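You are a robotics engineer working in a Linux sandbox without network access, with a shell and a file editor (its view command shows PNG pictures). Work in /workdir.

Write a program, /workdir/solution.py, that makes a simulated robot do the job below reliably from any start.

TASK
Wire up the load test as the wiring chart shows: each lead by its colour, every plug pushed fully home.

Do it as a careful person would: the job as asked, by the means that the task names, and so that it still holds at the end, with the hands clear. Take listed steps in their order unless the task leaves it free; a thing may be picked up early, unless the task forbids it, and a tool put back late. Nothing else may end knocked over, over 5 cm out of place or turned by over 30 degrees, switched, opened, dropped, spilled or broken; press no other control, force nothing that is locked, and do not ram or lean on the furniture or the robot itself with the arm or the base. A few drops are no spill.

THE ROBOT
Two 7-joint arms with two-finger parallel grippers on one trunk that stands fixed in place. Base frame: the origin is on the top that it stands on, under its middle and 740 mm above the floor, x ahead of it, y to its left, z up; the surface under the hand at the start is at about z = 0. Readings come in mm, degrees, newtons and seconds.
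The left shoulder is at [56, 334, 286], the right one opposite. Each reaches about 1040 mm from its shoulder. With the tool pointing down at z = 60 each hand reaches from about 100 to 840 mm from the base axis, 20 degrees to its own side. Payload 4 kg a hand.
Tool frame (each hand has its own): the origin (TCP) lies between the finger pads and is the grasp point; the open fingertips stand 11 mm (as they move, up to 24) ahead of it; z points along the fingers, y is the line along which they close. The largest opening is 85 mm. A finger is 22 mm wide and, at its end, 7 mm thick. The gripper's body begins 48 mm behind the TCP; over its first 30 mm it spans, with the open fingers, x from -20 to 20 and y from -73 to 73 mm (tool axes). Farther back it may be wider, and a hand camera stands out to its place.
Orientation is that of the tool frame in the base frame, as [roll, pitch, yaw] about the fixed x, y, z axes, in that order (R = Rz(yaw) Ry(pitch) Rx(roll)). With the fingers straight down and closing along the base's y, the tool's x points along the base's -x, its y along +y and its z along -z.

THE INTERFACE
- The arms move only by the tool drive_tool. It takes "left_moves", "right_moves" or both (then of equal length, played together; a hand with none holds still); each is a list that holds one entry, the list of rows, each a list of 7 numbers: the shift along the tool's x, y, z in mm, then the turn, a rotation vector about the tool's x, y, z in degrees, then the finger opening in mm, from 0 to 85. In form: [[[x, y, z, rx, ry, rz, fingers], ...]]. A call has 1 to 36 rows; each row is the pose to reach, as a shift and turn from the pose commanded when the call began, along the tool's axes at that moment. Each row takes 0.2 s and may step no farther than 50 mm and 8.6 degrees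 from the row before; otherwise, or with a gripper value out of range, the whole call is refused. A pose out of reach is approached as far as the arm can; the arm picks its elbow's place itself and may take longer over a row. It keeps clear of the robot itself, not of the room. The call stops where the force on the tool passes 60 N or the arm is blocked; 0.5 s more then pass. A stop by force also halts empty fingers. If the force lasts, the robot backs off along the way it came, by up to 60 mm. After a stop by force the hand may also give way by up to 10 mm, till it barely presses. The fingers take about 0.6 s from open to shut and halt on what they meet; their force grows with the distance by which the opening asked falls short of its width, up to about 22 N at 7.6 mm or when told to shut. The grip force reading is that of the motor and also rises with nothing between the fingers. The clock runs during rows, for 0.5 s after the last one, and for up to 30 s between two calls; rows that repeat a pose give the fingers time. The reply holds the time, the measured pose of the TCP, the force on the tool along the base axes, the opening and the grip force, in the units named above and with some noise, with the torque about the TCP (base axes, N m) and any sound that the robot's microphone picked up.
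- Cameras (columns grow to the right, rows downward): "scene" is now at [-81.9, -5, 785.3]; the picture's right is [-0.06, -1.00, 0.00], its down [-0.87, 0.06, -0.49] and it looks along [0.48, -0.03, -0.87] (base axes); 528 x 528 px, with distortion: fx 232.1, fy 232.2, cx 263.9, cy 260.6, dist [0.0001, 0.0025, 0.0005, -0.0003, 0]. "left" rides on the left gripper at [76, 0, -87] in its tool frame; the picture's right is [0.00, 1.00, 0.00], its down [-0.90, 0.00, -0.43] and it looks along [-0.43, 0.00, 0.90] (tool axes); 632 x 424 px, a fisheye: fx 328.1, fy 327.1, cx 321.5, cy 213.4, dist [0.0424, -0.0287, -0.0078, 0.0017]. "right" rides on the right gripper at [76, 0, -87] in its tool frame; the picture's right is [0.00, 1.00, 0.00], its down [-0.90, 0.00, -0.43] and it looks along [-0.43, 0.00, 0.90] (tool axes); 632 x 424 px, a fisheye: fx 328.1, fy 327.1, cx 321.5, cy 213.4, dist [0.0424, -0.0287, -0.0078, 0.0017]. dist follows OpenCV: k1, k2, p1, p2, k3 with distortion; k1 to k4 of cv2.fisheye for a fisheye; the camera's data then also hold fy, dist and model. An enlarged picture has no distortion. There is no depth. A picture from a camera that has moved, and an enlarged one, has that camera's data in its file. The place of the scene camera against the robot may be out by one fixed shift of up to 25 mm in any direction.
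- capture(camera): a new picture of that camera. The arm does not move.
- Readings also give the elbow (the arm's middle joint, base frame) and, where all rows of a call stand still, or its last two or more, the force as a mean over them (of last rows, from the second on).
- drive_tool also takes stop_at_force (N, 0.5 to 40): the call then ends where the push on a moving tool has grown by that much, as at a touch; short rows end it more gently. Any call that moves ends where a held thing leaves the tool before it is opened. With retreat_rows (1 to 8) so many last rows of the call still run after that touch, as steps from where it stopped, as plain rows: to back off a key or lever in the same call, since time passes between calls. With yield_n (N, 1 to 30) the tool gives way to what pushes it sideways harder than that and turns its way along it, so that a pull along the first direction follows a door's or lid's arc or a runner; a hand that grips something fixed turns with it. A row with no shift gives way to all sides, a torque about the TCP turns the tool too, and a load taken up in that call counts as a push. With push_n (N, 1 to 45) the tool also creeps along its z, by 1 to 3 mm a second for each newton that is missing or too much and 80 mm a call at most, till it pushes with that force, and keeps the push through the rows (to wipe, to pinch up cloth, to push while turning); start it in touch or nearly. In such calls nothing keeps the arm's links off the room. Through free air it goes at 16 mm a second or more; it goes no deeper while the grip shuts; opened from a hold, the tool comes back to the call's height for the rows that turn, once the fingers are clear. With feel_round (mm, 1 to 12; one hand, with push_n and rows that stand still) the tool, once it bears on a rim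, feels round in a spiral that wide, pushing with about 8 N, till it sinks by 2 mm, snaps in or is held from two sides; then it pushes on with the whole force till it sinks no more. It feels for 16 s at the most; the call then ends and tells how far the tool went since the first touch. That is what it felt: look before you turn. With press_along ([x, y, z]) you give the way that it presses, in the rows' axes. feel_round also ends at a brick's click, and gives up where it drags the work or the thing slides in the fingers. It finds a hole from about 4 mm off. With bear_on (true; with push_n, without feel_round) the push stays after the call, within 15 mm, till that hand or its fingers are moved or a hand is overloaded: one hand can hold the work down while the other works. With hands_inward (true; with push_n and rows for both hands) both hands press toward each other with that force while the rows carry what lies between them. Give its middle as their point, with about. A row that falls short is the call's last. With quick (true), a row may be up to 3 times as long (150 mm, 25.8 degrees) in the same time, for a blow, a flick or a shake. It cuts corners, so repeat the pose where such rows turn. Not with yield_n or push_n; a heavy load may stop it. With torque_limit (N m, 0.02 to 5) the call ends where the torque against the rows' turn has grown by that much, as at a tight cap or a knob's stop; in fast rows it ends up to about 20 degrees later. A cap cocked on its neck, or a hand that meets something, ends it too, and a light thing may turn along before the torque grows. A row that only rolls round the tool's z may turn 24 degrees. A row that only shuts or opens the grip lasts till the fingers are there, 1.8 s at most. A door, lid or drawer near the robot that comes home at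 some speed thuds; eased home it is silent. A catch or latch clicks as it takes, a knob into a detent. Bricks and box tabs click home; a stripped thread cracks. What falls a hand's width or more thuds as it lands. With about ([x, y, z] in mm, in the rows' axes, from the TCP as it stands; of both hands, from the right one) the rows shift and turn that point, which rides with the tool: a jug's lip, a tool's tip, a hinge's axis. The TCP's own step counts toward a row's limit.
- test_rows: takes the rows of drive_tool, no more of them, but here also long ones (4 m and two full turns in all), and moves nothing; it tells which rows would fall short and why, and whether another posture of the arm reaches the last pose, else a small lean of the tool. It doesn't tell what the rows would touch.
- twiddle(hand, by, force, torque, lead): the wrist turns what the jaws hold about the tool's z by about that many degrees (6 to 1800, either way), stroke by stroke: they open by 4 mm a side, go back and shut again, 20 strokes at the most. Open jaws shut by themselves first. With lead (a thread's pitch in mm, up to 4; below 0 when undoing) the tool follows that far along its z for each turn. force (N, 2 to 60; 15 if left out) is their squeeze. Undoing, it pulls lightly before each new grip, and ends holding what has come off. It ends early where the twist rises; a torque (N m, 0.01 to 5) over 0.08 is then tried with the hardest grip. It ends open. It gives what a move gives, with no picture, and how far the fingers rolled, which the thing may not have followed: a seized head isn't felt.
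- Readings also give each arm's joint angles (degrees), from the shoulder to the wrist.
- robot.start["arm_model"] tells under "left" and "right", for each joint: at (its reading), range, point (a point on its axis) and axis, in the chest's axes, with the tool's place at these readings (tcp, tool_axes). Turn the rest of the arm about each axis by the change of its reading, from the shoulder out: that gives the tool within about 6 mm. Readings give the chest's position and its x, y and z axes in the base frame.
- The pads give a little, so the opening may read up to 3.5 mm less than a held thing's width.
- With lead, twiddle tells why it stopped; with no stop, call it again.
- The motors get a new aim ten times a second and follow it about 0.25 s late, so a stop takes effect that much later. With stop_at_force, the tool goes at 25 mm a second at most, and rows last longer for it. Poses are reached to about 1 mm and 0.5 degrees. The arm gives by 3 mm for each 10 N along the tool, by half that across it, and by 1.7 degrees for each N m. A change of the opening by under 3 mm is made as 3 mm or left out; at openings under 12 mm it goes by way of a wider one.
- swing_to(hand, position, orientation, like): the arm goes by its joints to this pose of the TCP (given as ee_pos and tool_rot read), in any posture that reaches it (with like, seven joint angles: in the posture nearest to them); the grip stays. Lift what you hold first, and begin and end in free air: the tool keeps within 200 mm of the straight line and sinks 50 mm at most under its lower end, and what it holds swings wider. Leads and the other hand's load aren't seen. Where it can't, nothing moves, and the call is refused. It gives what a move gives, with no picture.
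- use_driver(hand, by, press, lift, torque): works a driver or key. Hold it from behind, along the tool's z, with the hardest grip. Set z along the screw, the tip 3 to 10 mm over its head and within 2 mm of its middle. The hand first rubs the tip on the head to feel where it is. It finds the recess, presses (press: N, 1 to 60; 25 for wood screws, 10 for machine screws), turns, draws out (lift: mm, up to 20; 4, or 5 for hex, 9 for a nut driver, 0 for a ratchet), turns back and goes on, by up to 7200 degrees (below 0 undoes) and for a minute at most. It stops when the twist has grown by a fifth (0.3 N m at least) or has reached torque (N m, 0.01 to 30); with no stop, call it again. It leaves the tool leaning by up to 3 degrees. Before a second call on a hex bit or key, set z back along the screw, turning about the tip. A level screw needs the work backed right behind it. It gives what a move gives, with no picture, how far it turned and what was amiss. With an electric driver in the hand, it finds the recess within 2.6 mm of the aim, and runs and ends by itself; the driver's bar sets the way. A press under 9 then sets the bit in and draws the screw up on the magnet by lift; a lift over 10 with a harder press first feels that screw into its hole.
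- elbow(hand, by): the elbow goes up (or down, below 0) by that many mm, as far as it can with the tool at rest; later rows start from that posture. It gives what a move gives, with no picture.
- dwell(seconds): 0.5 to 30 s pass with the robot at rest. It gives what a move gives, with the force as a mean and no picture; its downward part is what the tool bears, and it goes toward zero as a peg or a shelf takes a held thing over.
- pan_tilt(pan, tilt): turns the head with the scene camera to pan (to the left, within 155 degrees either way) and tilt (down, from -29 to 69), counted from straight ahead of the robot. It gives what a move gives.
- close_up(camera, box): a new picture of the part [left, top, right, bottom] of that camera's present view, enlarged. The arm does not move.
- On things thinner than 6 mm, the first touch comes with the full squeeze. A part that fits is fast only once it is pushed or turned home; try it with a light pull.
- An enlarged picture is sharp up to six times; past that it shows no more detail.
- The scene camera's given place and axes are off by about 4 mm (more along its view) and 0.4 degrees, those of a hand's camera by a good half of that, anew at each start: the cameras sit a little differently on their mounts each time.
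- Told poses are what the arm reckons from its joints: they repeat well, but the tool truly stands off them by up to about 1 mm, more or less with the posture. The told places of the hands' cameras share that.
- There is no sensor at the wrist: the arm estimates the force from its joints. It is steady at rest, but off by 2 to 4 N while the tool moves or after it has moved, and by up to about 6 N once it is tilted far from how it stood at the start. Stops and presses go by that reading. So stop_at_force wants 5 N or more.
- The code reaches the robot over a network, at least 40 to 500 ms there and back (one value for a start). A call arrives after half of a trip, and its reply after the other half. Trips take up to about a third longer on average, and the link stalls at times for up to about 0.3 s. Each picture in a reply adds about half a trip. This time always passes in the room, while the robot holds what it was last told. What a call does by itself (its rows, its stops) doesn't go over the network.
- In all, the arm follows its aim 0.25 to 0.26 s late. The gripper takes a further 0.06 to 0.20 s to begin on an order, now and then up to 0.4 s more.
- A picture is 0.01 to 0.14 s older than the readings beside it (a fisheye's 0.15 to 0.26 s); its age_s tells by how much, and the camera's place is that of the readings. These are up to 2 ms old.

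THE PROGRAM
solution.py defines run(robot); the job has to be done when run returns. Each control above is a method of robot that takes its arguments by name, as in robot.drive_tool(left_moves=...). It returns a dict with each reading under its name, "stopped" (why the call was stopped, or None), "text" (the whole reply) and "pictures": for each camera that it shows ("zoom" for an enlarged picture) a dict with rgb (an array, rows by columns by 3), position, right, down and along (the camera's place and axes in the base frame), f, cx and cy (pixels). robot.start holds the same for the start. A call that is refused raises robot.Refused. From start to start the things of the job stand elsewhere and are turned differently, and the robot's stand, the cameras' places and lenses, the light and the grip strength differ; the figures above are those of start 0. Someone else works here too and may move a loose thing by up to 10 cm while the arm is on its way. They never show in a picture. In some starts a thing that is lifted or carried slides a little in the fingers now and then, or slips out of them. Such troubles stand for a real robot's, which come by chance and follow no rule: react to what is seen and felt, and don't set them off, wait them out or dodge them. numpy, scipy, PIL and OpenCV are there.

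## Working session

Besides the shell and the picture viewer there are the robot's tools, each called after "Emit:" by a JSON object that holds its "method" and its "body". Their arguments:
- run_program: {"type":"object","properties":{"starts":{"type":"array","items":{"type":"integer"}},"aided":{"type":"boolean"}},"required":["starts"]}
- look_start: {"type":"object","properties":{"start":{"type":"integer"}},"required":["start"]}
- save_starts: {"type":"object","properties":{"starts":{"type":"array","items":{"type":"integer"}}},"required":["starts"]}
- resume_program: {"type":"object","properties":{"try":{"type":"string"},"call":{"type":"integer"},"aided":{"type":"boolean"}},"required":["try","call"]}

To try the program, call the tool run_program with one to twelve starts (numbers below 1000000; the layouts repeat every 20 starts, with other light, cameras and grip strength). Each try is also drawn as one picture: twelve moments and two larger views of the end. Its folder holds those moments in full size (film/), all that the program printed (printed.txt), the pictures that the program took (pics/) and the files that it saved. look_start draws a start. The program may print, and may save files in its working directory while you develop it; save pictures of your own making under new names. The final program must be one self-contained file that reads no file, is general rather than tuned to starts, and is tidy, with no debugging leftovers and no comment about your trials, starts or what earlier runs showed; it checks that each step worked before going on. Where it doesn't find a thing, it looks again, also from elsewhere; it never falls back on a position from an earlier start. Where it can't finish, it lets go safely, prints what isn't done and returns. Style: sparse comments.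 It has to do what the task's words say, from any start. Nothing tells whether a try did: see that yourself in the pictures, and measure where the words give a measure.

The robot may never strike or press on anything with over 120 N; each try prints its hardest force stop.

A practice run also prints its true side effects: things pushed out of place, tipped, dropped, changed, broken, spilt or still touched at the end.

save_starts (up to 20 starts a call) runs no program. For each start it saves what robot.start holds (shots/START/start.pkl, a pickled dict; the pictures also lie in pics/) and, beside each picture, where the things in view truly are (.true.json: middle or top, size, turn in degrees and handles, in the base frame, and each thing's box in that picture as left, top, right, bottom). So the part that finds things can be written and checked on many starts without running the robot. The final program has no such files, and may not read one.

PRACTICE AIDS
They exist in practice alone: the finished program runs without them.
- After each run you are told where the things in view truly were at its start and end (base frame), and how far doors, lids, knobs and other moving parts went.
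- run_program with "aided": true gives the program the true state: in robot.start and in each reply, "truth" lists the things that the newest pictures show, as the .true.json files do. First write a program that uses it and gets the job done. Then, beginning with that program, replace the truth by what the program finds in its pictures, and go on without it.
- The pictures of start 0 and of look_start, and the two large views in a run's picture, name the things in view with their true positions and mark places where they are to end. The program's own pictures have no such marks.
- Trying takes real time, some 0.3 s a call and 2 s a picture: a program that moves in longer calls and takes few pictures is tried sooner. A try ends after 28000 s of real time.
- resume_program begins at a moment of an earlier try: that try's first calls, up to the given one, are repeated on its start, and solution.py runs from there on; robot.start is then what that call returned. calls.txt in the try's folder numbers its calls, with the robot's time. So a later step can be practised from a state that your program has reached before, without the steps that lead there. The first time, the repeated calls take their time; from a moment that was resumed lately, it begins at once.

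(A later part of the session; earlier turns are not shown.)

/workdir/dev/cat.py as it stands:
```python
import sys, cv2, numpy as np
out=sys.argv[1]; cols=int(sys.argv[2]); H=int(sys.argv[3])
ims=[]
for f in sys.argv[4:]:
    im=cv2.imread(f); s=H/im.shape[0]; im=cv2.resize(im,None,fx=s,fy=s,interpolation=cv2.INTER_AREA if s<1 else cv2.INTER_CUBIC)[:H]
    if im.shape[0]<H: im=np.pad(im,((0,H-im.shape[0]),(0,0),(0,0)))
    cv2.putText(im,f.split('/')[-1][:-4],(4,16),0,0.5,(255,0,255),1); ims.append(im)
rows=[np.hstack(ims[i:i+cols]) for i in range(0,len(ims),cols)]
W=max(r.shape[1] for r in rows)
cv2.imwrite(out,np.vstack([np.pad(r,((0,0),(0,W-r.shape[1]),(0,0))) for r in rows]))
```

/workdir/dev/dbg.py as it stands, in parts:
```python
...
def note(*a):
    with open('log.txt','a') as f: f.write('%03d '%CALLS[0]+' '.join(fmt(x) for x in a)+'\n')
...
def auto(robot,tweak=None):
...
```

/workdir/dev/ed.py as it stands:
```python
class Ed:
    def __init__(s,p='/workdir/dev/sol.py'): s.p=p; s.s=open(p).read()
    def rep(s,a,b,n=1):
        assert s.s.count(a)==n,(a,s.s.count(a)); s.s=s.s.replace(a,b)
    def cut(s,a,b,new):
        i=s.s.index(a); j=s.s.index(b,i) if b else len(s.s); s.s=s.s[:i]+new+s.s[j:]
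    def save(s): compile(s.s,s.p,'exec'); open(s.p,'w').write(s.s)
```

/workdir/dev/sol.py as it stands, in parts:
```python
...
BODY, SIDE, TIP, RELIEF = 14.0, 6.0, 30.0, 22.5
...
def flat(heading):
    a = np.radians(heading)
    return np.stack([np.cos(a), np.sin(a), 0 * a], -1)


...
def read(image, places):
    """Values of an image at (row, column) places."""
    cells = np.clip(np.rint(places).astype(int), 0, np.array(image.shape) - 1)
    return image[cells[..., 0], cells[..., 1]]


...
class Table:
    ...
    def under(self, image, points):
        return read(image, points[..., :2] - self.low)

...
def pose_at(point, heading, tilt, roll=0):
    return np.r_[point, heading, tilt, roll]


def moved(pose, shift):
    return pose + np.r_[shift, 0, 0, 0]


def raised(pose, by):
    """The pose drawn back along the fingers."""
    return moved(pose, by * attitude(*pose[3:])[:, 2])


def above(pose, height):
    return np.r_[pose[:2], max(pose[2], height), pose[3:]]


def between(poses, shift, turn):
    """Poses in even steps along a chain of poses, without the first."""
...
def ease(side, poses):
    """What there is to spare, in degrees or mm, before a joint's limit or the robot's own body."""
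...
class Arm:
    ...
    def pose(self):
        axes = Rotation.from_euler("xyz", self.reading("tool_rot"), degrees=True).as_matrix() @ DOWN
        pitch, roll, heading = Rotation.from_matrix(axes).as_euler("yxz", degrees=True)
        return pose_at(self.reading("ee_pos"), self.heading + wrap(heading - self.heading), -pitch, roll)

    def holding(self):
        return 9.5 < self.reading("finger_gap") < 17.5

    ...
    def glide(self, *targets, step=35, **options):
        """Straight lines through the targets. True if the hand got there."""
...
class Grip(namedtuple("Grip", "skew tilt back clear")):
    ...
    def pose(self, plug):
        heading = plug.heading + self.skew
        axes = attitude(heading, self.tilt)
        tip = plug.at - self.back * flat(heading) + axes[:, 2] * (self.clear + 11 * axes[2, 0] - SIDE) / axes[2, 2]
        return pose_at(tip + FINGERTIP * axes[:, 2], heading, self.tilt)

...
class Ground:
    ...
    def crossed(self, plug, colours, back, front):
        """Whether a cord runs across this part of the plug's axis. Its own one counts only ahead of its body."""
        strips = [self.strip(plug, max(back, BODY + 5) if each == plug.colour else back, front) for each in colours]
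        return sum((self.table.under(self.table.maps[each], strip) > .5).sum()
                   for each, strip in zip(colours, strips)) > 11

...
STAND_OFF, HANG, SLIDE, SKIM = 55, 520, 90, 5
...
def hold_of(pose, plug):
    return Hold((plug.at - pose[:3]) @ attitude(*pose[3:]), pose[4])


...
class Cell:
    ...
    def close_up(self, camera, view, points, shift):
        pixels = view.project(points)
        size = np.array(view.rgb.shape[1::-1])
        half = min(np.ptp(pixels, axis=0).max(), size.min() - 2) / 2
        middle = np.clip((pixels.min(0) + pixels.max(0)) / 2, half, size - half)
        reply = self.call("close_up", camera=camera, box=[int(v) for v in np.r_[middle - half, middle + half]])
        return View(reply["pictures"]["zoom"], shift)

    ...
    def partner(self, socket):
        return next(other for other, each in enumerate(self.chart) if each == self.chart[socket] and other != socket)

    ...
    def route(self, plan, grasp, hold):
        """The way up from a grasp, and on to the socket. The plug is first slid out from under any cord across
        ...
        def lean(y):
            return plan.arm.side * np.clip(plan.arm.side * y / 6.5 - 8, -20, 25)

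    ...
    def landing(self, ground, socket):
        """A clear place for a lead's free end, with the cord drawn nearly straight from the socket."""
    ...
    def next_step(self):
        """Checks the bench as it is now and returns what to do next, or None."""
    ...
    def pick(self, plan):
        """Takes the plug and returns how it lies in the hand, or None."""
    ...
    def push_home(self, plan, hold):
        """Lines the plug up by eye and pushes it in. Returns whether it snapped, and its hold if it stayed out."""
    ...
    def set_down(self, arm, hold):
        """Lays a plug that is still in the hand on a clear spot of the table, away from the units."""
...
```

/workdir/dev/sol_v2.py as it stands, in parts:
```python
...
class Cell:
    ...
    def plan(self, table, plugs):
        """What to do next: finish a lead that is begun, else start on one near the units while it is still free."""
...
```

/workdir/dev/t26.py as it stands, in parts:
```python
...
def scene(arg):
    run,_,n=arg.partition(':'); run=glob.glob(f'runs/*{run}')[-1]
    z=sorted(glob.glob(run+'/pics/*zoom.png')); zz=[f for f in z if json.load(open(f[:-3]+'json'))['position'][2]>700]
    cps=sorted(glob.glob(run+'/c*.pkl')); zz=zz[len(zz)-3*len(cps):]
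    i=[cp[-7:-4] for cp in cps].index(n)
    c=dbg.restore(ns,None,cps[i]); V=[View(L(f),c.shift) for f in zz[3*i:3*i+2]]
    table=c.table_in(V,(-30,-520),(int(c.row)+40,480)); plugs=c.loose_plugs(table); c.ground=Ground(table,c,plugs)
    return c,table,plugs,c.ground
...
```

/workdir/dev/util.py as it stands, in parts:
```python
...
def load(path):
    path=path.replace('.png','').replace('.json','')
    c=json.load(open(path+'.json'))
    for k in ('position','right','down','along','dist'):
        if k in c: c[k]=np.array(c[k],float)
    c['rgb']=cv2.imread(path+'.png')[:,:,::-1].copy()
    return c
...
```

```bash
cd /workdir && for f in runs/0{19,2?,3?,44}_*/log.txt; do grep -q resume $f && continue; n=$(grep -c PLAN $f); awk -v r=${f:5:14} '/ PLAN /{p=$0} / HAUL /{p=$0} / hooked /{print r, substr(p,1,110); print "     ", substr($0,1,150); h=1} /SEAT/{ if(h) print "        ",substr($0,1,80); h=0}' $f; done | cut -c1-170; cat runs/0{19,2?,3?,44}_*/log.txt | grep -c " PLAN "; ls -d runs/0{19,2?,3?,44}_*/log.txt | wc -l
```

```text
019_start104/l 375 HAUL left green [198.0 -172.0 24.0 140.0 0.00 0.00] [228.3 -110.0 38.0 0.00 0.00 0.00]
      380 hooked [218.8 -150.7 122.2 91.0 -0.20 -0.90] stopped in row 12 (left hand): the force on the tool changed by as much as was asked; the commanded p
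019_start109/l 245 PLAN left (blue [85.0 -174.0 6.0] -36.0 1.00) (-20 11 2.5 0.50) 9 0 None slide 0 0.49
      255 hooked [176.3 -259.0 112.5 -20.5 7.4 0.10] None
019_start109/l 329 HAUL left blue [147.0 -108.0 24.0 50.0 0.00 0.00] [106.8 -170.0 38.0 0.00 0.00 0.00]
      334 hooked [141.5 -119.8 82.0 37.2 0.80 0.20] stopped in row 5 (left hand): the force on the tool changed by as much as was asked; the commanded pose 
019_start109/l 366 PLAN left (green [205.0 -270.0 6.0] -78.0 0.99) (30 11 6 0.50) 8 0 [66.0 -96.6 0.00] slide 0 3.6
      380 hooked [209.1 -235.1 129.7 -43.8 11.8 -1.6] stopped in row 8 (left hand): the force on the tool changed by as much as was asked; the commanded pos
         388 SEAT load [309.3 299.3] -12.4
019_start114/l 255 PLAN left (yellow [185.4 87.0 6.0] 84.0 0.81) (0 24 2.5 0.50) 6 0 [93.1 94.9 0.00] slide 90 1.7
      263 hooked [206.4 130.3 164.0 72.7 24.4 -0.46] stopped in row 15 (left hand): the force on the tool changed by as much as was asked; the commanded pos
019_start117/l 891 PLAN right (yellow [126.7 131.6 6.0] 24.0 0.92) (0 11 2.5 0.50) 6 -10 [71.1 186.6 0.00] slide 0 0.33
      899 hooked [261.3 92.0 513.3 0.08 25.8 19.1] stopped in row 28 (right hand): the force on the tool changed by as much as was asked; the commanded pose
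019_start117/l 913 HAUL left green [156.0 -185.0 24.0 -30.0 0.00 0.00] [100.9 -191.7 38.0 -45.0 0.00 0.00]
      918 hooked [147.6 -189.4 100.2 -34.1 0.80 0.10] stopped in row 6 (left hand): the force on the tool changed by as much as was asked; the commanded pos
019_start119/l 240 HAUL right black [231.0 80.0 24.0 -130.0 0.00 0.00] [229.3 0.00 38.0 0.00 0.00 0.00]
      245 hooked [236.2 56.6 48.8 -80.9 -1.1 1.1] stopped in row 13 (right hand): the force on the tool changed by as much as was asked; the commanded pose 
021_start122/l 156 PLAN left (green [257.4 159.1 6.0] 72.0 0.95) (0 11 2.5 0.50) 7 0 [65.7 -200.4 0.00] slide 0 0.00
      164 hooked [256.1 157.0 39.2 73.8 11.0 0.00] stopped in row 2 (left hand): the force on the tool changed by as much as was asked; the commanded pose n
021_start130/l 238 HAUL left blue [233.0 -187.0 24.0 90.0 0.00 0.00] [138.3 -70.0 38.0 180.0 0.00 0.00]
      243 hooked [180.1 -112.2 98.5 148.1 -0.60 -0.20] stopped in row 13 (left hand): the force on the tool changed by as much as was asked; the commanded p
         250 SEAT ammeter [317.8 308.9] -10.7
021_start136/l 209 HAUL right black [252.0 312.0 24.0 -180.0 0.00 0.00] [228.6 220.0 38.0 0.00 0.00 0.00]
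      214 hooked [255.1 276.6 46.6 -111.1 -1.0 0.50] stopped in row 15 (right hand): the force on the tool changed by as much as was asked; the commanded po
029_start197/l 266 PLAN right (black [156.0 229.0 6.0] 90.0 0.80) (-20 17 2.5 4.2) 3 0 [68.9 204.2 0.00] slide 0/-24 2.0
      275 hooked [171.3 169.5 170.5 57.2 18.5 3.6] stopped in row 12 (right hand): the force on the tool changed by as much as was asked; the commanded pose
044_start260/l 118 PLAN left (blue [265.0 230.0 6.0] 72.0 0.97) (10 11 2.5 0.50) 5 0 [70.7 -172.1 0.00] slide 0/-24 0.62
      126 hooked [257.0 141.2 171.9 68.7 14.3 -4.0] stopped in row 13 (left hand): the force on the tool changed by as much as was asked; the commanded pose
         134 SEAT board [352.1 356.5 363.1 367.5] 6.0
044_start268/l 240 PLAN right (black [163.0 -142.0 6.0] -84.0 0.96) (0 11 2.5 0.50) 1 0 [65.3 112.8 0.00] slide 0/-24 0.50
      248 hooked [186.5 -62.5 200.9 -61.7 15.3 4.4] stopped in row 14 (right hand): the force on the tool changed by as much as was asked; the commanded pos
864
74grep: runs/03?_*/log.txt: No such file or directory
grep: runs/03?_*/log.txt: No such file or directory
awk: fatal: cannot open file `runs/03?_*/log.txt' for reading: No such file or directory
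cat: 'runs/03?_*/log.txt': No such file or directory
ls: cannot access 'runs/03?_*/log.txt': No such file or directory
```

```bash
cd /workdir && python3 - <<'E'
import glob,re
calls=[l.split() for l in open('runs/045_start280/calls.txt')]
cu=[c for c in calls if c[3]=='close_up']
z=sorted(glob.glob('runs/045_start280/pics/*zoom.png'))
print(len(cu),len(z))
for c,f in zip(cu,z):
    n=int(f.split('/')[-1][:-9])
    if 140<n<182: print(n,c)
E
sed -n 112,140p runs/045_start280/calls.txt | tr '\n' ';'
```

```text
301 301
146 ['120', '311.2', 's', 'close_up']
147 ['121', '311.4', 's', 'close_up']
148 ['122', '311.6', 's', 'close_up']
151 ['125', '323.8', 's', 'close_up']
156 ['129', '330.0', 's', 'close_up']
164 ['136', '356.8', 's', 'close_up']
165 ['137', '357.0', 's', 'close_up']
166 ['138', '357.2', 's', 'close_up']
177 ['147', '391.1', 's', 'close_up']
178 ['148', '391.4', 's', 'close_up']
179 ['149', '391.6', 's', 'close_up']
112 288.9 s drive_tool;113 292.9 s drive_tool;114 295.7 s drive_tool;115 300.4 s drive_tool;116 302.0 s drive_tool;117 305.4 s drive_tool;118 307.3 s drive_tool;119 311.1 s swing_to;120 311.2 s close_up;121 311.4 s close_up;122 311.6 s close_up;123 322.2 s swing_to;124 323.6 s drive_tool;125 323.8 s close_up;126 325.2 s drive_tool;127 327.3 s drive_tool;128 329.8 s drive_tool;129 330.0 s close_up;130 338.7 s drive_tool;131 341.6 s drive_tool;132 343.4 s drive_tool;133 347.5 s drive_tool;134 349.5 s drive_tool;135 356.7 s swing_to;136 356.8 s close_up;137 357.0 s close_up;138 357.2 s close_up;139 366.8 s swing_to;140 369.1 s drive_tool;
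```

```bash
cd /workdir && cat > solution.py <<'E'
import numpy as np, cv2
def run(robot):
    print(robot.start["text"][:1200])
    r=robot.close_up(camera="scene",box=[150,130,400,380]); cv2.imwrite('a.png',r["pictures"]["zoom"]["rgb"][:,:,::-1])
    for c in ("left","right"):
        r=robot.capture(camera=c); cv2.imwrite(c+'.png',r["pictures"][c]["rgb"][:,:,::-1])
E
```

```text
(no output)
```

Emit:
{"method": "resume_program", "body": {"try": "045_start280", "call": 130}}

```text
start 280: the program ran to its end; ended at 339 s after 3 calls; force stops 0; side effects: rig blue lead a is still touched; picture: runs/046_start280/film.png
truly, at the start (base frame, mm): red test lead middle [301.0, 82.0, 3.0]; red plug middle [312.0, 297.0, 6.0], turned 144.0 degrees; red plug middle [299.0, -133.0, 6.0], turned -93.0 degrees; black test lead middle [175.0, 86.0, 3.0]; black plug middle [143.0, 297.0, 6.0], turned -158.0 degrees; black plug middle [229.0, -122.0, 6.0], turned -49.0 degrees; yellow test lead middle [161.0, -71.0, 2.0]; yellow plug middle [119.0, 139.0, 6.0], turned -148.0 degrees; yellow plug middle [207.0, -279.0, 6.0], turned -84.0 degrees; green test lead middle [310.0, 12.0, 2.0]; green plug middle [326.0, 226.0, 6.0], turned 62.0 degrees; green plug middle [292.0, -201.0, 6.0], turned -161.0 degrees; blue test lead middle [207.0, 27.0, 3.0]; blue plug middle [264.0, 233.0, 6.0], turned 45.0 degrees; blue plug middle [143.0, -178.0, 6.0], turned -108.0 degrees; bench supply middle [423.0, 285.0, 58.0], turned -90.0 degrees
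truly, at the end (base frame, mm): red test lead middle [283.0, 191.0, 89.0]; red plug middle [357.0, 309.0, 36.0], turned -161.0 degrees; red plug middle [350.0, 170.0, 37.0], turned -2.0 degrees; black test lead middle [274.0, 162.0, 84.0]; black plug middle [352.0, 128.0, 36.0], turned -166.0 degrees; black plug middle [357.0, 262.0, 36.0], turned 82.0 degrees; yellow test lead middle [161.0, -71.0, 2.0]; yellow plug middle [119.0, 139.0, 6.0], turned -145.0 degrees; yellow plug middle [207.0, -279.0, 6.0], turned -59.0 degrees; green test lead middle [302.0, 13.0, 2.0]; green plug middle [326.0, 226.0, 6.0], turned 80.0 degrees; green plug middle [291.0, -201.0, 6.0], turned 84.0 degrees; blue test lead middle [195.0, -9.0, 44.0]; blue plug middle [261.0, 149.0, 148.0], turned 2.0 degrees; blue plug middle [137.0, -202.0, 6.0], turned -12.0 degrees; board fixture middle [420.0, 101.0, 44.0], turned -87.0 degrees
clock: 338.7
left_ee_pos: [253.8, 138.3, 168.2]
left_tool_rot: [-175.8, 19.3, -117.2]
left_wrist_force: [2.3, 5.0, -2.6]
left_torque: [-0.29, -0.14, -0.07]
left_finger_gap: 12.0
left_grip_force: 33.8
left_joint angles: [35.7, 16.2, -35.1, 125.1, 31.7, 56.7, 26.1]
left_elbow: [156.9, 269.1, 691.0]
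right_ee_pos: [420.3, -395.5, 491.9]
right_tool_rot: [179.8, 30.1, 154.9]
right_wrist_force: [-0.6, 0.1, -1.2]
right_torque: [0.13, -0.1, -0.03]
right_finger_gap: 24.0
right_grip_force: 0.1
right_joint angles: [16.6, -12.9, 11.8, 91.0, 17.3, 75.2, 150.0]
right_elbow: [-27.0, -362.1, 696.2]
left joints allow a turn about the tool's z of: [200.0, -220.0]
chest position: [0.1, 0.2, 285.8]
chest axes: [[1.0, 0.0, 0.0], [0.0, 1.0, 0.0], [0.0, 0.0, 1.0]]
head pan, tilt: [0.0, 62.1]
stopped in row 13 (left hand): the force on the tool changed by as much as was asked; the commanded pose now lies on the row's line, as far along as the tool got
```

```bash
cd /workdir && python3 dev/cat.py dev/v.jpg 2 560 runs/046_start280/a.png runs/046_start280/left.png
```

```text
(no output)
```

Emit:
{"method": "resume_program", "body": {"try": "045_start280", "call": 134}}

```text
start 280: the program ran to its end; ended at 350 s after 3 calls; force stops 0; side effects: rig black lead is still touched; picture: runs/047_start280/film.png
truly, at the start (base frame, mm): red test lead middle [301.0, 82.0, 3.0]; red plug middle [312.0, 297.0, 6.0], turned 144.0 degrees; red plug middle [299.0, -133.0, 6.0], turned -93.0 degrees; black test lead middle [175.0, 86.0, 3.0]; black plug middle [143.0, 297.0, 6.0], turned -158.0 degrees; black plug middle [229.0, -122.0, 6.0], turned -49.0 degrees; yellow test lead middle [161.0, -71.0, 2.0]; yellow plug middle [119.0, 139.0, 6.0], turned -148.0 degrees; yellow plug middle [207.0, -279.0, 6.0], turned -84.0 degrees; green test lead middle [310.0, 12.0, 2.0]; green plug middle [326.0, 226.0, 6.0], turned 62.0 degrees; green plug middle [292.0, -201.0, 6.0], turned -161.0 degrees; blue test lead middle [207.0, 27.0, 3.0]; blue plug middle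 [264.0, 233.0, 6.0], turned 45.0 degrees; blue plug middle [143.0, -178.0, 6.0], turned -108.0 degrees; bench supply middle [423.0, 285.0, 58.0], turned -90.0 degrees
truly, at the end (base frame, mm): red test lead middle [221.0, 174.0, 24.0]; red plug middle [346.0, 291.0, 36.0], turned -82.0 degrees; red plug middle [277.0, 135.0, 38.0], turned -47.0 degrees; black test lead middle [250.0, 131.0, 104.0]; black plug middle [291.0, 95.0, 40.0], turned -170.0 degrees; black plug middle [353.0, 242.0, 37.0], turned 60.0 degrees; yellow test lead middle [160.0, -70.0, 2.0]; yellow plug middle [119.0, 140.0, 6.0], turned 81.0 degrees; yellow plug middle [207.0, -279.0, 6.0], turned 93.0 degrees; green test lead middle [302.0, 13.0, 2.0]; green plug middle [326.0, 226.0, 6.0], turned 70.0 degrees; green plug middle [291.0, -201.0, 6.0], turned 92.0 degrees; blue test lead middle [60.0, -51.0, 3.0]; blue plug middle [143.0, 118.0, 9.0], turned -45.0 degrees; blue plug middle [150.0, -198.0, 6.0], turned -179.0 degrees; board fixture middle [363.0, 89.0, 45.0], turned -71.0 degrees
clock: 349.5
left_ee_pos: [191.2, 93.7, 191.4]
left_tool_rot: [179.4, 17.6, -118.5]
left_wrist_force: [8.2, 8.4, -12.7]
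left_torque: [-0.19, -0.34, -0.07]
left_finger_gap: 24.0
left_grip_force: 1.4
left_joint angles: [42.2, 17.8, -39.8, 117.2, 23.2, 66.0, 23.6]
left_elbow: [156.9, 251.1, 688.0]
right_ee_pos: [420.3, -395.5, 491.9]
right_tool_rot: [179.8, 30.1, 154.9]
right_wrist_force: [-0.6, 0.4, -1.0]
right_torque: [0.09, -0.1, -0.05]
right_finger_gap: 24.0
right_grip_force: 0.1
right_joint angles: [16.6, -12.9, 11.8, 91.0, 17.3, 75.2, 150.0]
right_elbow: [-27.0, -362.1, 696.2]
left joints allow a turn about the tool's z of: [210.0, -210.0]
chest position: [0.1, 0.2, 285.8]
chest axes: [[1.0, 0.0, -0.0001], [0.0, 1.0, -0.0001], [0.0001, 0.0001, 1.0]]
head pan, tilt: [0.0, 62.1]
```

```bash
cd /workdir && cp dev/final_v9.py solution.py && python3 dev/cat.py dev/v.jpg 2 480 runs/046_start280/a.png runs/046_start280/left.png runs/047_start280/a.png runs/047_start280/left.png
```

```text
(no output)
```

View /workdir/dev/v.jpg

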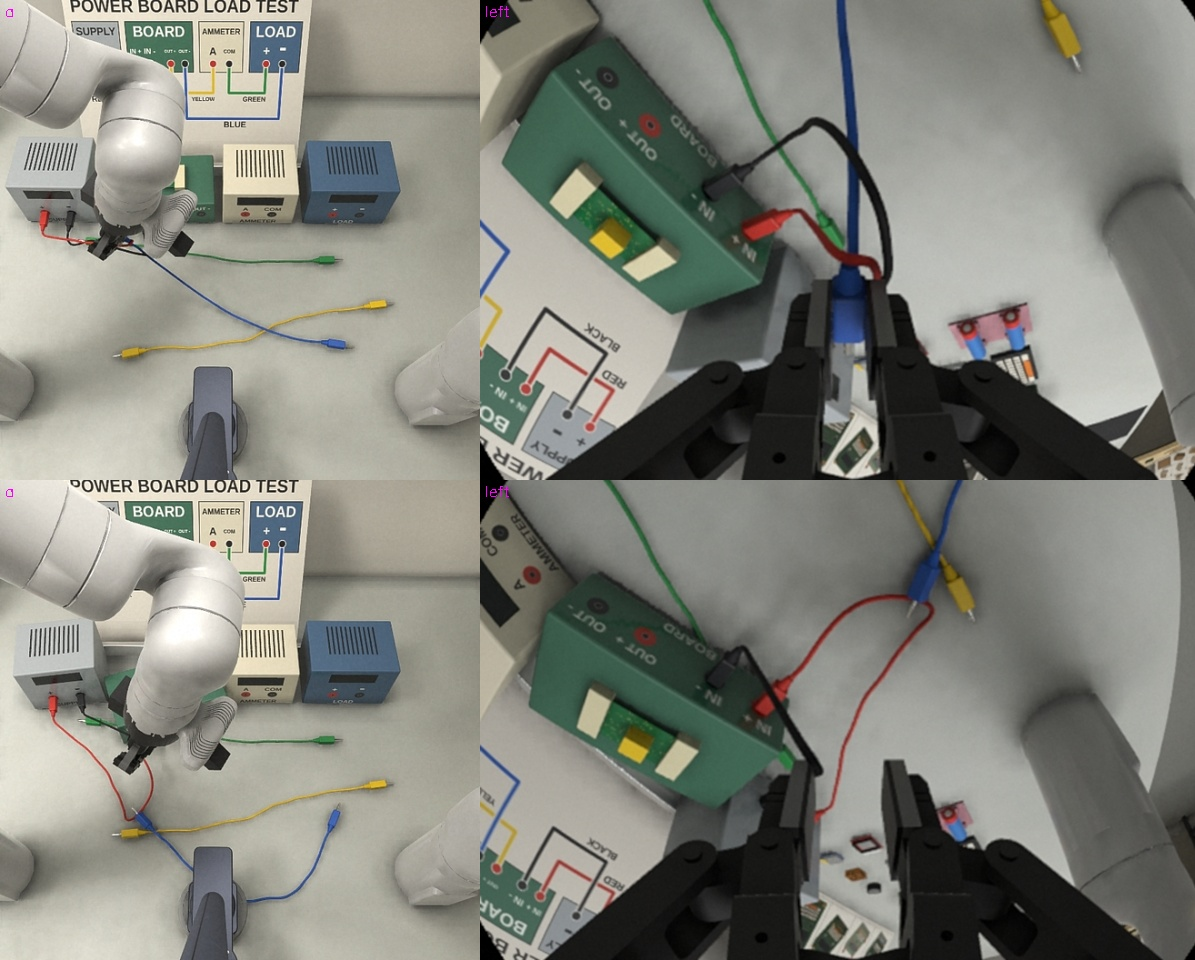

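```bash
cd /workdir && cat > dev/t33.py <<'E'
import sys,re; sys.path.insert(0,'dev'); from t26 import *
from multiprocessing import Pool
def one(run):
    out=[]
    L_=open(run+'/log.txt').read().split('\n')
    if any('resume' in l for l in L_[:2]): return out
    for i,l in enumerate(L_):
        m=re.match(r'(\d+) PLAN (\w+) \((\w+) \[(\S+) (\S+) \S+\] (\S+) \S+\) \(.*?\) (\d) \S+ (None|\[.*?\]) slide (\S+)',l)
        if not m: continue
        rest=[]
        for x in L_[i+1:]:
            if ' steps ' in x or ' plugs ' in x: break
            rest.append(x)
        rest=' '.join(rest)
        if ' lying ' not in rest or ('FAILED' in rest and 'hooked' not in rest and ' hold ' not in rest): continue
        cps=[f[-7:-4] for f in sorted(glob.glob(run+'/c*.pkl')) if int(f[-7:-4])<int(m[1])]
        try: c,table,plugs,g=scene(run[5:]+':'+cps[-1])
        except Exception as ex: continue
        at=np.array([float(m[4]),float(m[5]),6]); h=float(m[6]); ds=np.arange(14,300.)
        hit=np.zeros(len(ds),bool)
        for o in g.fixed-{m[3]}: hit|=table.under(table.maps[o],at-np.outer(ds,flat(h)))>.5
        out.append((run[5:],m[1],m[3],m[8]!='None',int(ds[hit.argmax()]) if hit.any() else 999,m[9],'hooked' in rest,'SEAT' in ' '.join(L_[i:i+len(rest.split(' 0'))+14]),at[:2].round().tolist(),h))
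    return out
if __name__=='__main__':
    runs=sorted(f[:-8] for f in glob.glob('runs/*/log.txt') if int(f[5:8])>=19)
    with Pool(4) as p: R=sum(p.map(one,runs),[])
    pickle.dump(R,open('/tmp/t33.pkl','wb'))
    for first in (True,False):
        for a,b in ((0,50),(50,80),(80,110),(110,150),(150,200),(200,300),(300,1000)):
            S=[r for r in R if r[3]==first and a<=r[4]<b]; print(first,a,b,len(S),'hooked',sum(r[6] for r in S))
    for r in R:
        if r[6]: print(r)
E
nproc; time OMP_NUM_THREADS=1 python3 dev/t33.py
```

```text
Shell command timed out.
Tool interaction exceeded 880.0 seconds.
```

```bash

```

```text
(no output)
```

```bash
cd /workdir && nproc && ps aux | grep -c "[t]33.py"; ps aux | grep "[t]33.py" | head; ls -la /tmp/t33.pkl; cmp solution.py dev/final_v9.py && echo solution is v9; cmp dev/sol.py dev/sol_v9.py && echo sol is v9; free -m | head -2
```

```text
2
0
solution is v9
sol is v9
               total        used        free      shared  buff/cache   available
Mem:            3984         326        3706          13         150        3657ls: cannot access '/tmp/t33.pkl': No such file or directory
```

```bash
cd /workdir && python3 - <<'E'
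s=open('dev/t33.py').read()
s=s.replace("from multiprocessing import Pool\n","")
s=s[:s.index("if __name__")]+'''if __name__=='__main__':
    runs=sorted((f[:-8] for f in glob.glob('runs/*/log.txt') if int(f[5:8])>=19),reverse=True)
    R=[]
    for run in runs:
        R+=one(run); pickle.dump(R,open('/tmp/t33.pkl','wb')); print(run,len(R),flush=True)
'''
s=s.replace("        cps=[f[-7:-4]","        if m[8]=='None' and 'hooked' not in rest: continue\n        cps=[f[-7:-4]")
open('dev/t33.py','w').write(s)
E
(nohup timeout 1500 python3 dev/t33.py > /tmp/t33.out 2>&1 &) ; sleep 60; cat /tmp/t33.out
```

```text
runs/044_start276 5
runs/044_start275 10
runs/044_start272 15
runs/044_start271 20
runs/044_start268 26
runs/044_start266 31
```

```bash
cd /workdir && sleep 540; tail -2 /tmp/t33.out; cat > dev/t34.py <<'E'
import pickle
R=pickle.load(open('/tmp/t33.pkl','rb'))
for a,b in ((0,50),(50,80),(80,110),(110,150),(150,200),(200,300),(300,1000)):
    S=[r for r in R if r[3] and a<=r[4]<b]; print(a,b,len(S),'hooked',sum(r[6] for r in S))
for r in R:
    if r[6] or r[3] and r[4]<150: print(r[:3],r[3:7],r[8:])
E
python3 dev/t34.py
```

```text
runs/019_start107 346
runs/019_start106 351
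0 50 14 hooked 1
50 80 38 hooked 3
80 110 21 hooked 0
110 150 20 hooked 0
150 200 10 hooked 1
200 300 33 hooked 0
300 1000 214 hooked 2
('044_start276', '072', 'black') (True, 25, '0', False) ([228.0, 339.0], 72.0)
('044_start276', '118', 'red') (True, 109, '0/-24', False) ([267.0, -52.0], -102.0)
('044_start275', '176', 'yellow') (True, 86, '0', False) ([178.0, -260.0], -78.0)
('044_start272', '267', 'black') (True, 78, '0/-24', False) ([213.0, -99.0], -78.0)
('044_start271', '128', 'red') (True, 72, '0', False) ([290.0, -67.0], -90.0)
('044_start268', '240', 'black') (True, 60, '0/-24', True) ([163.0, -142.0], -84.0)
('044_start266', '201', 'red') (True, 61, '0', False) ([286.0, 280.0], 66.0)
('044_start265', '143', 'yellow') (True, 106, '0', False) ([215.0, -301.0], -84.0)
('044_start265', '200', 'blue') (True, 82, '0', False) ([169.0, -232.0], -96.0)
('044_start265', '248', 'black') (True, 124, '0', False) ([160.0, -115.0], -102.0)
('044_start264', '185', 'black') (True, 105, '0', False) ([202.0, -120.0], -90.0)
('044_start264', '230', 'green') (True, 145, '0', False) ([302.0, -198.0], -90.0)
('044_start262', '245', 'green') (True, 49, '90', False) ([258.0, -255.0], -96.0)
('044_start260', '118', 'blue') (True, 55, '0/-24', True) ([265.0, 230.0], 72.0)
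('044_start260', '223', 'yellow') (True, 124, '0', False) ([209.0, -277.0], -78.0)
('044_start260', '271', 'blue') (True, 143, '0', False) ([162.0, -165.0], 246.0)
('029_start226', '179', 'red') (True, 62, '0', False) ([288.0, 281.0], 66.0)
('029_start219', '250', 'red') (True, 61, '0', False) ([161.0, 194.0], -240.0)
('029_start218', '141', 'black') (True, 115, '0', False) ([203.0, -121.0], -84.0)
('029_start217', '191', 'blue') (True, 77, '0/-24', False) ([197.0, 115.0], 90.0)
('029_start217', '237', 'black') (True, 65, '0', False) ([156.0, 227.0], -270.0)
('029_start214', '176', 'yellow') (True, 97, '0', False) ([202.0, -338.0], -84.0)
('029_start207', '118', 'green') (True, 116, '0', False) ([315.0, 91.0], 90.0)
('029_start205', '259', 'green') (True, 102, '0', False) ([237.0, -152.0], -90.0)
('029_start203', '258', 'green') (True, 40, '45/21', False) ([236.0, 220.0], 84.0)
('029_start197', '215', 'blue') (True, 85, '0/-24', False) ([199.0, 116.0], 90.0)
('029_start197', '266', 'black') (True, 67, '0/-24', True) ([156.0, 229.0], 90.0)
('029_start197', '283', 'black') (True, 66, '0', False) ([213.0, 188.0], 48.0)
('024_start179', '082', 'blue') (True, 65, '0', False) ([245.0, -282.0], -78.0)
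('024_start179', '226', 'black') (True, 129, '0', False) ([321.0, 156.0], 48.0)
('024_start178', '119', 'green') (True, 141, '0/-24', False) ([258.0, 157.0], 114.0)
('024_start177', '150', 'yellow') (True, 131, '0', False) ([133.0, -157.0], -72.0)
('024_start169', '096', 'yellow') (True, 82, '0/-24', False) ([186.0, 257.0], 72.0)
('024_start169', '144', 'black') (True, 89, '0', False) ([151.0, -185.0], -90.0)
('024_start167', '108', 'yellow') (True, 100, '0', False) ([296.0, -409.0], -66.0)
('024_start167', '157', 'blue') (True, 110, '0', False) ([223.0, 73.0], 90.0)
('024_start166', '247', 'red') (True, 86, '0', False) ([286.0, 282.0], 66.0)
('024_start165', '167', 'yellow') (True, 107, '0', False) ([213.0, -293.0], -78.0)
('024_start162', '207', 'green') (True, 31, '80', False) ([268.0, 166.0], 60.0)
('024_start162', '256', 'red') (True, 130, '0/-24', False) ([286.0, 247.0], 48.0)
('024_start161', '190', 'red') (True, 48, '90/66', False) ([265.0, -140.0], -90.0)
('023_start159', '083', 'blue') (True, 68, '0', False) ([246.0, -283.0], -78.0)
('023_start159', '219', 'black') (True, 133, '0', False) ([322.0, 159.0], 48.0)
('023_start157', '185', 'green') (True, 55, '0', False) ([272.0, 80.0], 66.0)
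('023_start157', '276', 'black') (True, 60, '0', False) ([282.0, 86.0], -12.0)
('023_start156', '118', 'red') (True, 88, '0', False) ([269.0, -50.0], -96.0)
('023_start156', '211', 'yellow') (True, 27, '90', False) ([198.0, 318.0], 78.0)
('023_start155', '166', 'yellow') (True, 86, '0', False) ([178.0, -258.0], -78.0)
('023_start154', '095', 'blue') (True, 74, '0', False) ([295.0, -397.0], -84.0)
('023_start151', '128', 'red') (True, 74, '0', False) ([292.0, -68.0], -90.0)
('023_start151', '234', 'black') (True, 39, '90', False) ([218.0, -153.0], -78.0)
('023_start150', '234', 'black') (True, 118, '0', False) ([173.0, -122.0], -102.0)
('023_start148', '074', 'red') (True, 117, '0', False) ([243.0, -55.0], -90.0)
('023_start146', '251', 'black') (True, 101, '0', False) ([275.0, -255.0], -78.0)
('023_start141', '220', 'yellow') (True, 26, '90', False) ([186.0, 224.0], 78.0)
('023_start141', '266', 'red') (True, 49, '90', False) ([265.0, -147.0], -90.0)
('023_start140', '125', 'blue') (True, 54, '0', False) ([262.0, 230.0], 72.0)
('023_start140', '218', 'yellow') (True, 76, '0', False) ([209.0, -279.0], -78.0)
('021_start137', '232', 'black') (True, 34, '90', False) ([172.0, -196.0], -84.0)
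('021_start136', '074', 'red') (True, 112, '0', False) ([267.0, -52.0], -102.0)
('021_start136', '130', 'black') (True, 79, '0', False) ([229.0, 340.0], 72.0)
('021_start135', '141', 'yellow') (True, 77, '0', False) ([177.0, -258.0], -78.0)
('021_start135', '198', 'red') (True, 95, '0', False) ([227.0, 229.0], 6.0)
('021_start135', '256', 'blue') (True, 109, '0', False) ([217.0, 52.0], 222.0)
('021_start135', '280', 'blue') (True, 50, '0', False) ([195.0, 125.0], 18.0)
('021_start132', '344', 'green') (True, 52, '0', False) ([234.0, 5.0], -30.0)
('021_start131', '095', 'red') (True, 57, '0', False) ([292.0, -67.0], -90.0)
('021_start131', '269', 'green') (True, 71, '0', False) ([219.0, -238.0], 246.0)
('021_start130', '184', 'black') (True, 120, '0', False) ([173.0, -126.0], -102.0)
('021_start130', '327', 'blue') (True, 143, '0', False) ([222.0, -44.0], -6.0)
('021_start129', '105', 'yellow') (True, 93, '0', False) ([184.0, 256.0], 90.0)
('021_start129', '151', 'black') (True, 116, '0', False) ([151.0, -183.0], -90.0)
('021_start124', '237', 'black') (True, 45, '40', False) ([287.0, 109.0], 36.0)
('021_start123', '072', 'red') (True, 72, '0', False) ([270.0, -109.0], -84.0)
('021_start122', '095', 'red') (True, 136, '0', False) ([260.0, -192.0], -96.0)
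('021_start122', '156', 'green') (True, 999, '0', True) ([257.0, 159.0], 72.0)
('021_start122', '332', 'black') (True, 70, '0', False) ([260.0, 224.0], 0.0)
('021_start121', '294', 'red') (True, 55, '0', False) ([238.0, 94.0], -72.0)
('019_start119', '142', 'blue') (True, 70, '0', False) ([244.0, -282.0], -78.0)
('019_start119', '190', 'black') (True, 55, '0', False) ([269.0, -249.0], -84.0)
('019_start118', '118', 'blue') (True, 70, '0', False) ([232.0, -198.0], -78.0)
('019_start118', '183', 'yellow') (True, 51, '0', False) ([207.0, -172.0], -66.0)
('019_start117', '495', 'yellow') (True, 32, '0', False) ([136.0, -156.0], -72.0)
('019_start117', '623', 'yellow') (True, 55, '0', False) ([246.0, -135.0], 0.0)
('019_start117', '681', 'yellow') (True, 60, '0', False) ([262.0, -163.0], 42.0)
('019_start117', '762', 'black') (True, 58, '0', False) ([227.0, -171.0], -60.0)
('019_start117', '891', 'yellow') (True, 999, '0', True) ([127.0, 132.0], 24.0)
('019_start114', '143', 'blue') (True, 89, '0', False) ([293.0, -402.0], -72.0)
('019_start114', '255', 'yellow') (True, 28, '90', True) ([185.0, 87.0], 84.0)
('019_start109', '160', 'yellow') (True, 128, '0', False) ([105.0, -154.0], -84.0)
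('019_start109', '245', 'blue') (False, 999, '0', True) ([85.0, -174.0], -36.0)
('019_start109', '366', 'green') (True, 169, '0', True) ([205.0, -270.0], -78.0)
('019_start109', '433', 'green') (True, 106, '0', False) ([227.0, -63.0], -18.0)
('019_start108', '141', 'green') (True, 54, '0', False) ([207.0, -219.0], -90.0)
('019_start108', '187', 'red') (True, 59, '0', False) ([220.0, 368.0], 84.0)
('019_start107', '274', 'blue') (True, 52, '0', False) ([230.0, -360.0], -90.0)
('019_start106', '264', 'green') (True, 36, '60', False) ([253.0, 163.0], 90.0)
```

```bash
cd /workdir && python3 - <<'E'
import sys; sys.path.insert(0,'dev')
from ed import Ed
e=Ed()
e.rep('''        """The way up from a grasp, and on to the socket. The plug is first slid out from under any cord across
        it. With a landing place, the whole lead is lifted clear of the others and its free end set down there."""
''','''        """The way over the table out from under any cord, the way up, and the way on to the socket. With a landing
        place, the whole lead is lifted clear of the others and its free end set down there."""
''')
e.rep('''        up = [moved(grasp, SKIM * Z + run * flat(plan.plug.heading)) for run in plan.slides]
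        up.append(above(raised([grasp, *up][-1], 45), 90))
''','''        out = [moved(grasp, SKIM * Z + run * flat(plan.plug.heading)) for run in plan.slides]
        up = [above(raised([grasp, *out][-1], 45), 90)]
''')
e.rep('''            return up, on
        y = plan.landing[1]
''','''            return out, up, on
        y = plan.landing[1]
''')
e.rep('''        return up + [pose_at((260, y / 2, HANG), 0, 26, lean(y / 2))], [down, above((down + ready) / 2, 310)] + on
''','''        return out, up + [pose_at((260, y / 2, HANG), 0, 26, lean(y / 2))], [down, above((down + ready) / 2, 310)] + on
''')
e.rep('''        inward = np.sign(self.sockets[socket, 1] - self.sockets[self.partner(socket), 1])
        if landing is None and not''','''        if slides and landing is not None and ground.crossed(plug, ground.fixed, slides[-1] - 50, slides[-1] + BODY):
            cost += HOOK  # that cord would ride up on the plug's neck
        inward = np.sign(self.sockets[socket, 1] - self.sockets[self.partner(socket), 1])
        if landing is None and not''')
e.rep("PATIENCE = 40\n","PATIENCE = 40\nHOOK = 3.5\n")
e.rep('''        up, on = self.route(plan, grasp, hold_of(grasp, plug))
        return plan if ease(arm.side, between([grasp, *up, *on], 60, 15)) > 0 else None
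''','''        out, up, on = self.route(plan, grasp, hold_of(grasp, plug))
        return plan if ease(arm.side, between([grasp, *out, *up, *on], 60, 15)) > 0 else None
''')
e.cut('''    def connect(self, plan):''','''        if home:
            self.done.add(plan.socket)''','''    def lift(self, arm, out, up):
        """Takes the held plug up. If its cord hooks, it goes back down the same way, which slackens all again."""
        back = up[0], [arm.pose(), *out][-1]
        if arm.glide(*out, *up, step=20, stop_at_force=12):
            return True
        note("hooked", arm.pose(), self.state["stopped"])  #dbg
        back = [pose for pose in back if pose[2] < arm.pose()[2] - 2]
        if back and arm.holding():
            arm.glide(*back, step=10, stop_at_force=20)
        return False

    def connect(self, plan):
        arm, home = plan.arm, False
        note("PLAN", arm.name, plan.plug, plan.grip, plan.socket, plan.roll, plan.landing, "slide", "/".join(map(str, plan.slides[1:])) or 0, plan.cost)  #dbg
        hold = self.pick(plan)
        if hold:
            out, up, on = self.route(plan, arm.pose(), hold)
            if self.lift(arm, out, up):
                if arm.glide(*on, step=20):
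                    home, hold = self.push_home(plan, hold)
                if hold and arm.holding():
                    self.set_down(arm, hold)
''')
e.save()
E
grep -n "route(" dev/*.py | grep -v "sol_v\|final_v"; ls runs/044_start260/c*.pkl runs/044_start268/c*.pkl runs/029_start197/c*.pkl | xargs -n1 basename | tr '\n' ' '
cat > solution.py <<'E'
import sys; sys.path.insert(0,'/workdir/dev')
import dbg
def tweak(ns,c):
    ns['HOOK']=0
    s=c.next_step(); s(); ns['HOOK']=3.5
    s=c.next_step(); s(); c.next_step()
    c.wire=lambda:'stop'
def run(robot): dbg.auto(robot,tweak)
E
```

```text
dev/sol.py:986:    def route(self, plan, grasp, hold):
dev/sol.py:1029:        out, up, on = self.route(plan, grasp, hold_of(grasp, plug))
dev/sol.py:1368:            out, up, on = self.route(plan, arm.pose(), hold)
dev/t6.py:5:    for w in [gr]+c.route(gr,h,0,0,ld[0]): say(w,posture(-1,w,0),ease(-1,w))
c023.pkl c050.pkl c073.pkl c096.pkl c118.pkl c148.pkl c171.pkl c190.pkl c212.pkl c239.pkl c263.pkl c280.pkl c303.pkl c325.pkl c023.pkl c048.pkl c070.pkl c093.pkl c115.pkl c131.pkl c142.pkl c165.pkl c174.pkl c197.pkl c220.pkl c245.pkl c268.pkl c292.pkl c317.pkl c023.pkl c046.pkl c069.pkl c080.pkl c103.pkl c114.pkl c141.pkl c165.pkl c190.pkl c214.pkl c237.pkl c253.pkl c264.pkl c287.pkl c309.pkl 
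```

Emit:
{"method": "resume_program", "body": {"try": "044_start260", "call": 115}}

```text
start 260: the program ran to its end; ended at 403 s after 29 calls; force stops 0; side effects: none; picture: runs/048_start260/film.png
truly, at the start (base frame, mm): red test lead middle [301.0, 82.0, 3.0]; red plug middle [312.0, 297.0, 6.0], turned 144.0 degrees; red plug middle [299.0, -133.0, 6.0], turned -93.0 degrees; black test lead middle [175.0, 86.0, 3.0]; black plug middle [143.0, 297.0, 6.0], turned -158.0 degrees; black plug middle [229.0, -122.0, 6.0], turned -49.0 degrees; yellow test lead middle [161.0, -71.0, 2.0]; yellow plug middle [119.0, 139.0, 6.0], turned -148.0 degrees; yellow plug middle [207.0, -279.0, 6.0], turned -84.0 degrees; green test lead middle [310.0, 12.0, 2.0]; green plug middle [326.0, 226.0, 6.0], turned 62.0 degrees; green plug middle [292.0, -201.0, 6.0], turned -161.0 degrees; blue test lead middle [207.0, 27.0, 3.0]; blue plug middle [264.0, 233.0, 6.0], turned 45.0 degrees; blue plug middle [143.0, -178.0, 6.0], turned -108.0 degrees; bench ammeter middle [423.0, -77.0, 50.0], turned -90.0 degrees
truly, at the end (base frame, mm): red test lead middle [264.0, 196.0, 21.0]; red plug middle [357.0, 310.0, 36.0], turned -91.0 degrees; red plug middle [357.0, 174.0, 36.0], turned -41.0 degrees; black test lead middle [247.0, 179.0, 19.0]; black plug middle [358.0, 132.0, 36.0], turned -92.0 degrees; black plug middle [357.0, 262.0, 36.0], turned 41.0 degrees; yellow test lead middle [161.0, -71.0, 2.0]; yellow plug middle [119.0, 139.0, 6.0], turned -164.0 degrees; yellow plug middle [207.0, -280.0, 6.0], turned 97.0 degrees; green test lead middle [303.0, 13.0, 2.0]; green plug middle [326.0, 226.0, 6.0], turned 80.0 degrees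; green plug middle [291.0, -201.0, 6.0], turned 84.0 degrees; blue test lead middle [192.0, 2.0, 3.0]; blue plug middle [257.0, 204.0, 8.0], turned 175.0 degrees; blue plug middle [162.0, -208.0, 6.0], turned 4.0 degrees; bench supply middle [423.0, 285.0, 58.0], turned -90.0 degrees
stop
```

Emit:
{"method": "resume_program", "body": {"try": "044_start268", "call": 237}}

```text
start 268: the program ran to its end; ended at 797 s after 43 calls; force stops 0; side effects: none; picture: runs/049_start268/film.png
truly, at the start (base frame, mm): red test lead middle [235.0, 158.0, 3.0]; red plug middle [223.0, 373.0, 6.0], turned 60.0 degrees; red plug middle [244.0, -57.0, 6.0], turned -81.0 degrees; black test lead middle [126.0, 115.0, 3.0]; black plug middle [125.0, 330.0, 6.0], turned 154.0 degrees; black plug middle [140.0, -99.0, 6.0], turned -54.0 degrees; yellow test lead middle [121.0, -25.0, 2.0]; yellow plug middle [145.0, 188.0, 6.0], turned 133.0 degrees; yellow plug middle [93.0, -238.0, 6.0], turned -162.0 degrees; green test lead middle [268.0, -1.0, 2.0]; green plug middle [259.0, 213.0, 6.0], turned 66.0 degrees; green plug middle [281.0, -216.0, 6.0], turned 94.0 degrees; blue test lead middle [239.0, 80.0, 2.0]; blue plug middle [257.0, 292.0, 6.0], turned -69.0 degrees; blue plug middle [223.0, -134.0, 6.0], turned -67.0 degrees; bench supply middle [373.0, 335.0, 58.0], turned -90.0 degrees
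truly, at the end (base frame, mm): red test lead middle [202.0, 305.0, 22.0]; red plug middle [308.0, 359.0, 36.0], turned 90.0 degrees; red plug middle [308.0, 225.0, 36.0], turned 127.0 degrees; black test lead middle [155.0, 246.0, 7.0]; black plug middle [167.0, 82.0, 6.0], turned 47.0 degrees; black plug middle [308.0, 311.0, 36.0], turned 161.0 degrees; yellow test lead middle [241.0, 61.0, 19.0]; yellow plug middle [308.0, 123.0, 36.0], turned 89.0 degrees; yellow plug middle [308.0, -3.0, 36.0], turned -90.0 degrees; green test lead middle [196.0, -84.0, 26.0]; green plug middle [308.0, -161.0, 36.0], turned 107.0 degrees; green plug middle [308.0, -51.0, 36.0], turned -80.0 degrees; blue test lead middle [228.0, -68.0, 12.0]; blue plug middle [308.0, 81.0, 36.0], turned 67.0 degrees; blue plug middle [308.0, -209.0, 36.0], turned 90.0 degrees; bench supply middle [374.0, 335.0, 58.0], turned -90.0 degrees
stop
```

```bash
cd /workdir && cp dev/final_v9.py solution.py; for r in 048_start260 049_start268; do grep -v "regret\|plugs\| unit \|closely\|ring" runs/$r/log.txt | cut -c1-200; done; head -14 runs/048_start260/moves.txt | cut -c1-200 | tail -9; python3 dev/cat.py dev/v.jpg 3 330 runs/048_start260/t1*.jpg
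```

```text
000 resume 0.00 /workdir/runs/044_start260/c115.pkl
118 steps ((connect 1.5) (connect 1.6) (connect 1.6) (connect 1.8))
118 PLAN left (blue [265.0 230.0 6.0] 72.0 0.97) (10 11 2.5 0.50) 5 0 [70.7 -172.1 0.00] slide 0/-24 0.62
124 gripped [-0.08 0.54 0.24 -0.08 0.00 -0.20] 12.0
125 lying 0.75 0.00 0.76
126 hooked [257.0 138.3 178.1 67.3 15.1 -4.2] stopped in row 13 (left hand): the force on the tool changed by as much as was asked; the commanded pose now lies on the row's line, as far along as the t
127 FAILED
133 SEAT board [357.2 360.2 364.6 367.6] 4.0
144 steps ((connect 2.6) (connect 2.7) (connect 3.2) (connect 3.8))
144 real 1030.6
000 resume 0.00 /workdir/runs/044_start268/c237.pkl
240 steps ((connect 2.6) (connect 4.6) (connect 5.9))
240 PLAN right (black [162.8 -141.0 6.0] -84.0 0.97) (0 11 2.5 0.50) 1 0 [65.3 112.8 0.00] slide 0/-24 0.50
246 gripped [-0.13 -0.14 -0.16 -0.13 -0.10 0.00] 12.0
247 lying 4.0 0.02 0.66
248 hooked [185.2 -66.6 190.4 -63.1 15.7 4.2] stopped in row 14 (right hand): the force on the tool changed by as much as was asked; the commanded pose now lies on the row's line, as far along as the 
249 FAILED
255 steps ((connect 3.5) (connect 5.4) (connect 7.0))
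255 PLAN right (black [154.6 -117.0 6.0] -102.0 0.98) (0 11 2.5 4.2) 1 0 [65.3 112.8 0.00] slide 0 1.1
261 gripped [0.45 0.57 0.04 0.34 -0.40 0.10] 12.0
262 lying 0.00 0.04 0.83
266 hold [0.72 0.53 6.8] 0.79
271 pushed 11 False 4.0
272 pushed 24 False 2.6
274 pushed 28 True -5.9
280 steps ((connect -8.0))
280 real 1701.2
126 353 drive l [257.0 138.3 178.1] F[4.6 4.0 -6.0] g12.0 q[ 23  15 -44 123  29  57  26] el[159 295 693] {'stop_at_force': 12} ["stopped in row 13 (left hand): the force on the tool changed by as much
127 360 drive l [253.0 194.1 30.7] F[2.7 -1.0 -1.1] g12.0 q[ 29  33 -20 139  50  24  -1] el[262 222 639] {'stop_at_force': 20} 
128 363 drive l [253.2 194.5 30.7] F[3.1 0.00 -0.10] g24.4 q[ 29  33 -20 139  50  24  -1] el[262 222 639]  
129 365 drive l [252.0 186.1 200.2] F[2.2 -0.20 -0.40] g24.4 q[  6   6 -43 124  13  58  36] el[106 332 704]  
130 372 swing l [420.7 395.1 492.0] F[1.5 -0.30 -1.5] g24.4 q[ 14 -12  10  90  17  75 150] el[-25 358 697]  
134 379 swing r [307.6 95.7 209.8] F[0.40 -0.90 1.2] g23.6 q[ 69  26 -11 100  43  56  74] el[ 129 -156  662]  
135 381 drive r [307.7 95.5 209.4] F[0.40 -1.0 1.2] g0.0 q[ 69  26 -11 100  43  56  74] el[ 129 -156  663]  
136 388 drive r [322.8 95.3 71.6] F[-1.1 -0.80 0.20] g0.0 q[ 72  40  -4 107  56  39  57] el[148 -71 606] {'stop_at_force': 10} 
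137 393 drive r [348.0 100.9 72.4] F[-1.8 -1.2 0.00] g0.0 q[ 66  40  -6 105  55  37  63] el[172 -80 605] {'stop_at_force': 40} ["stopped in row 23 (right hand): the force on the tool changed by as muc
```

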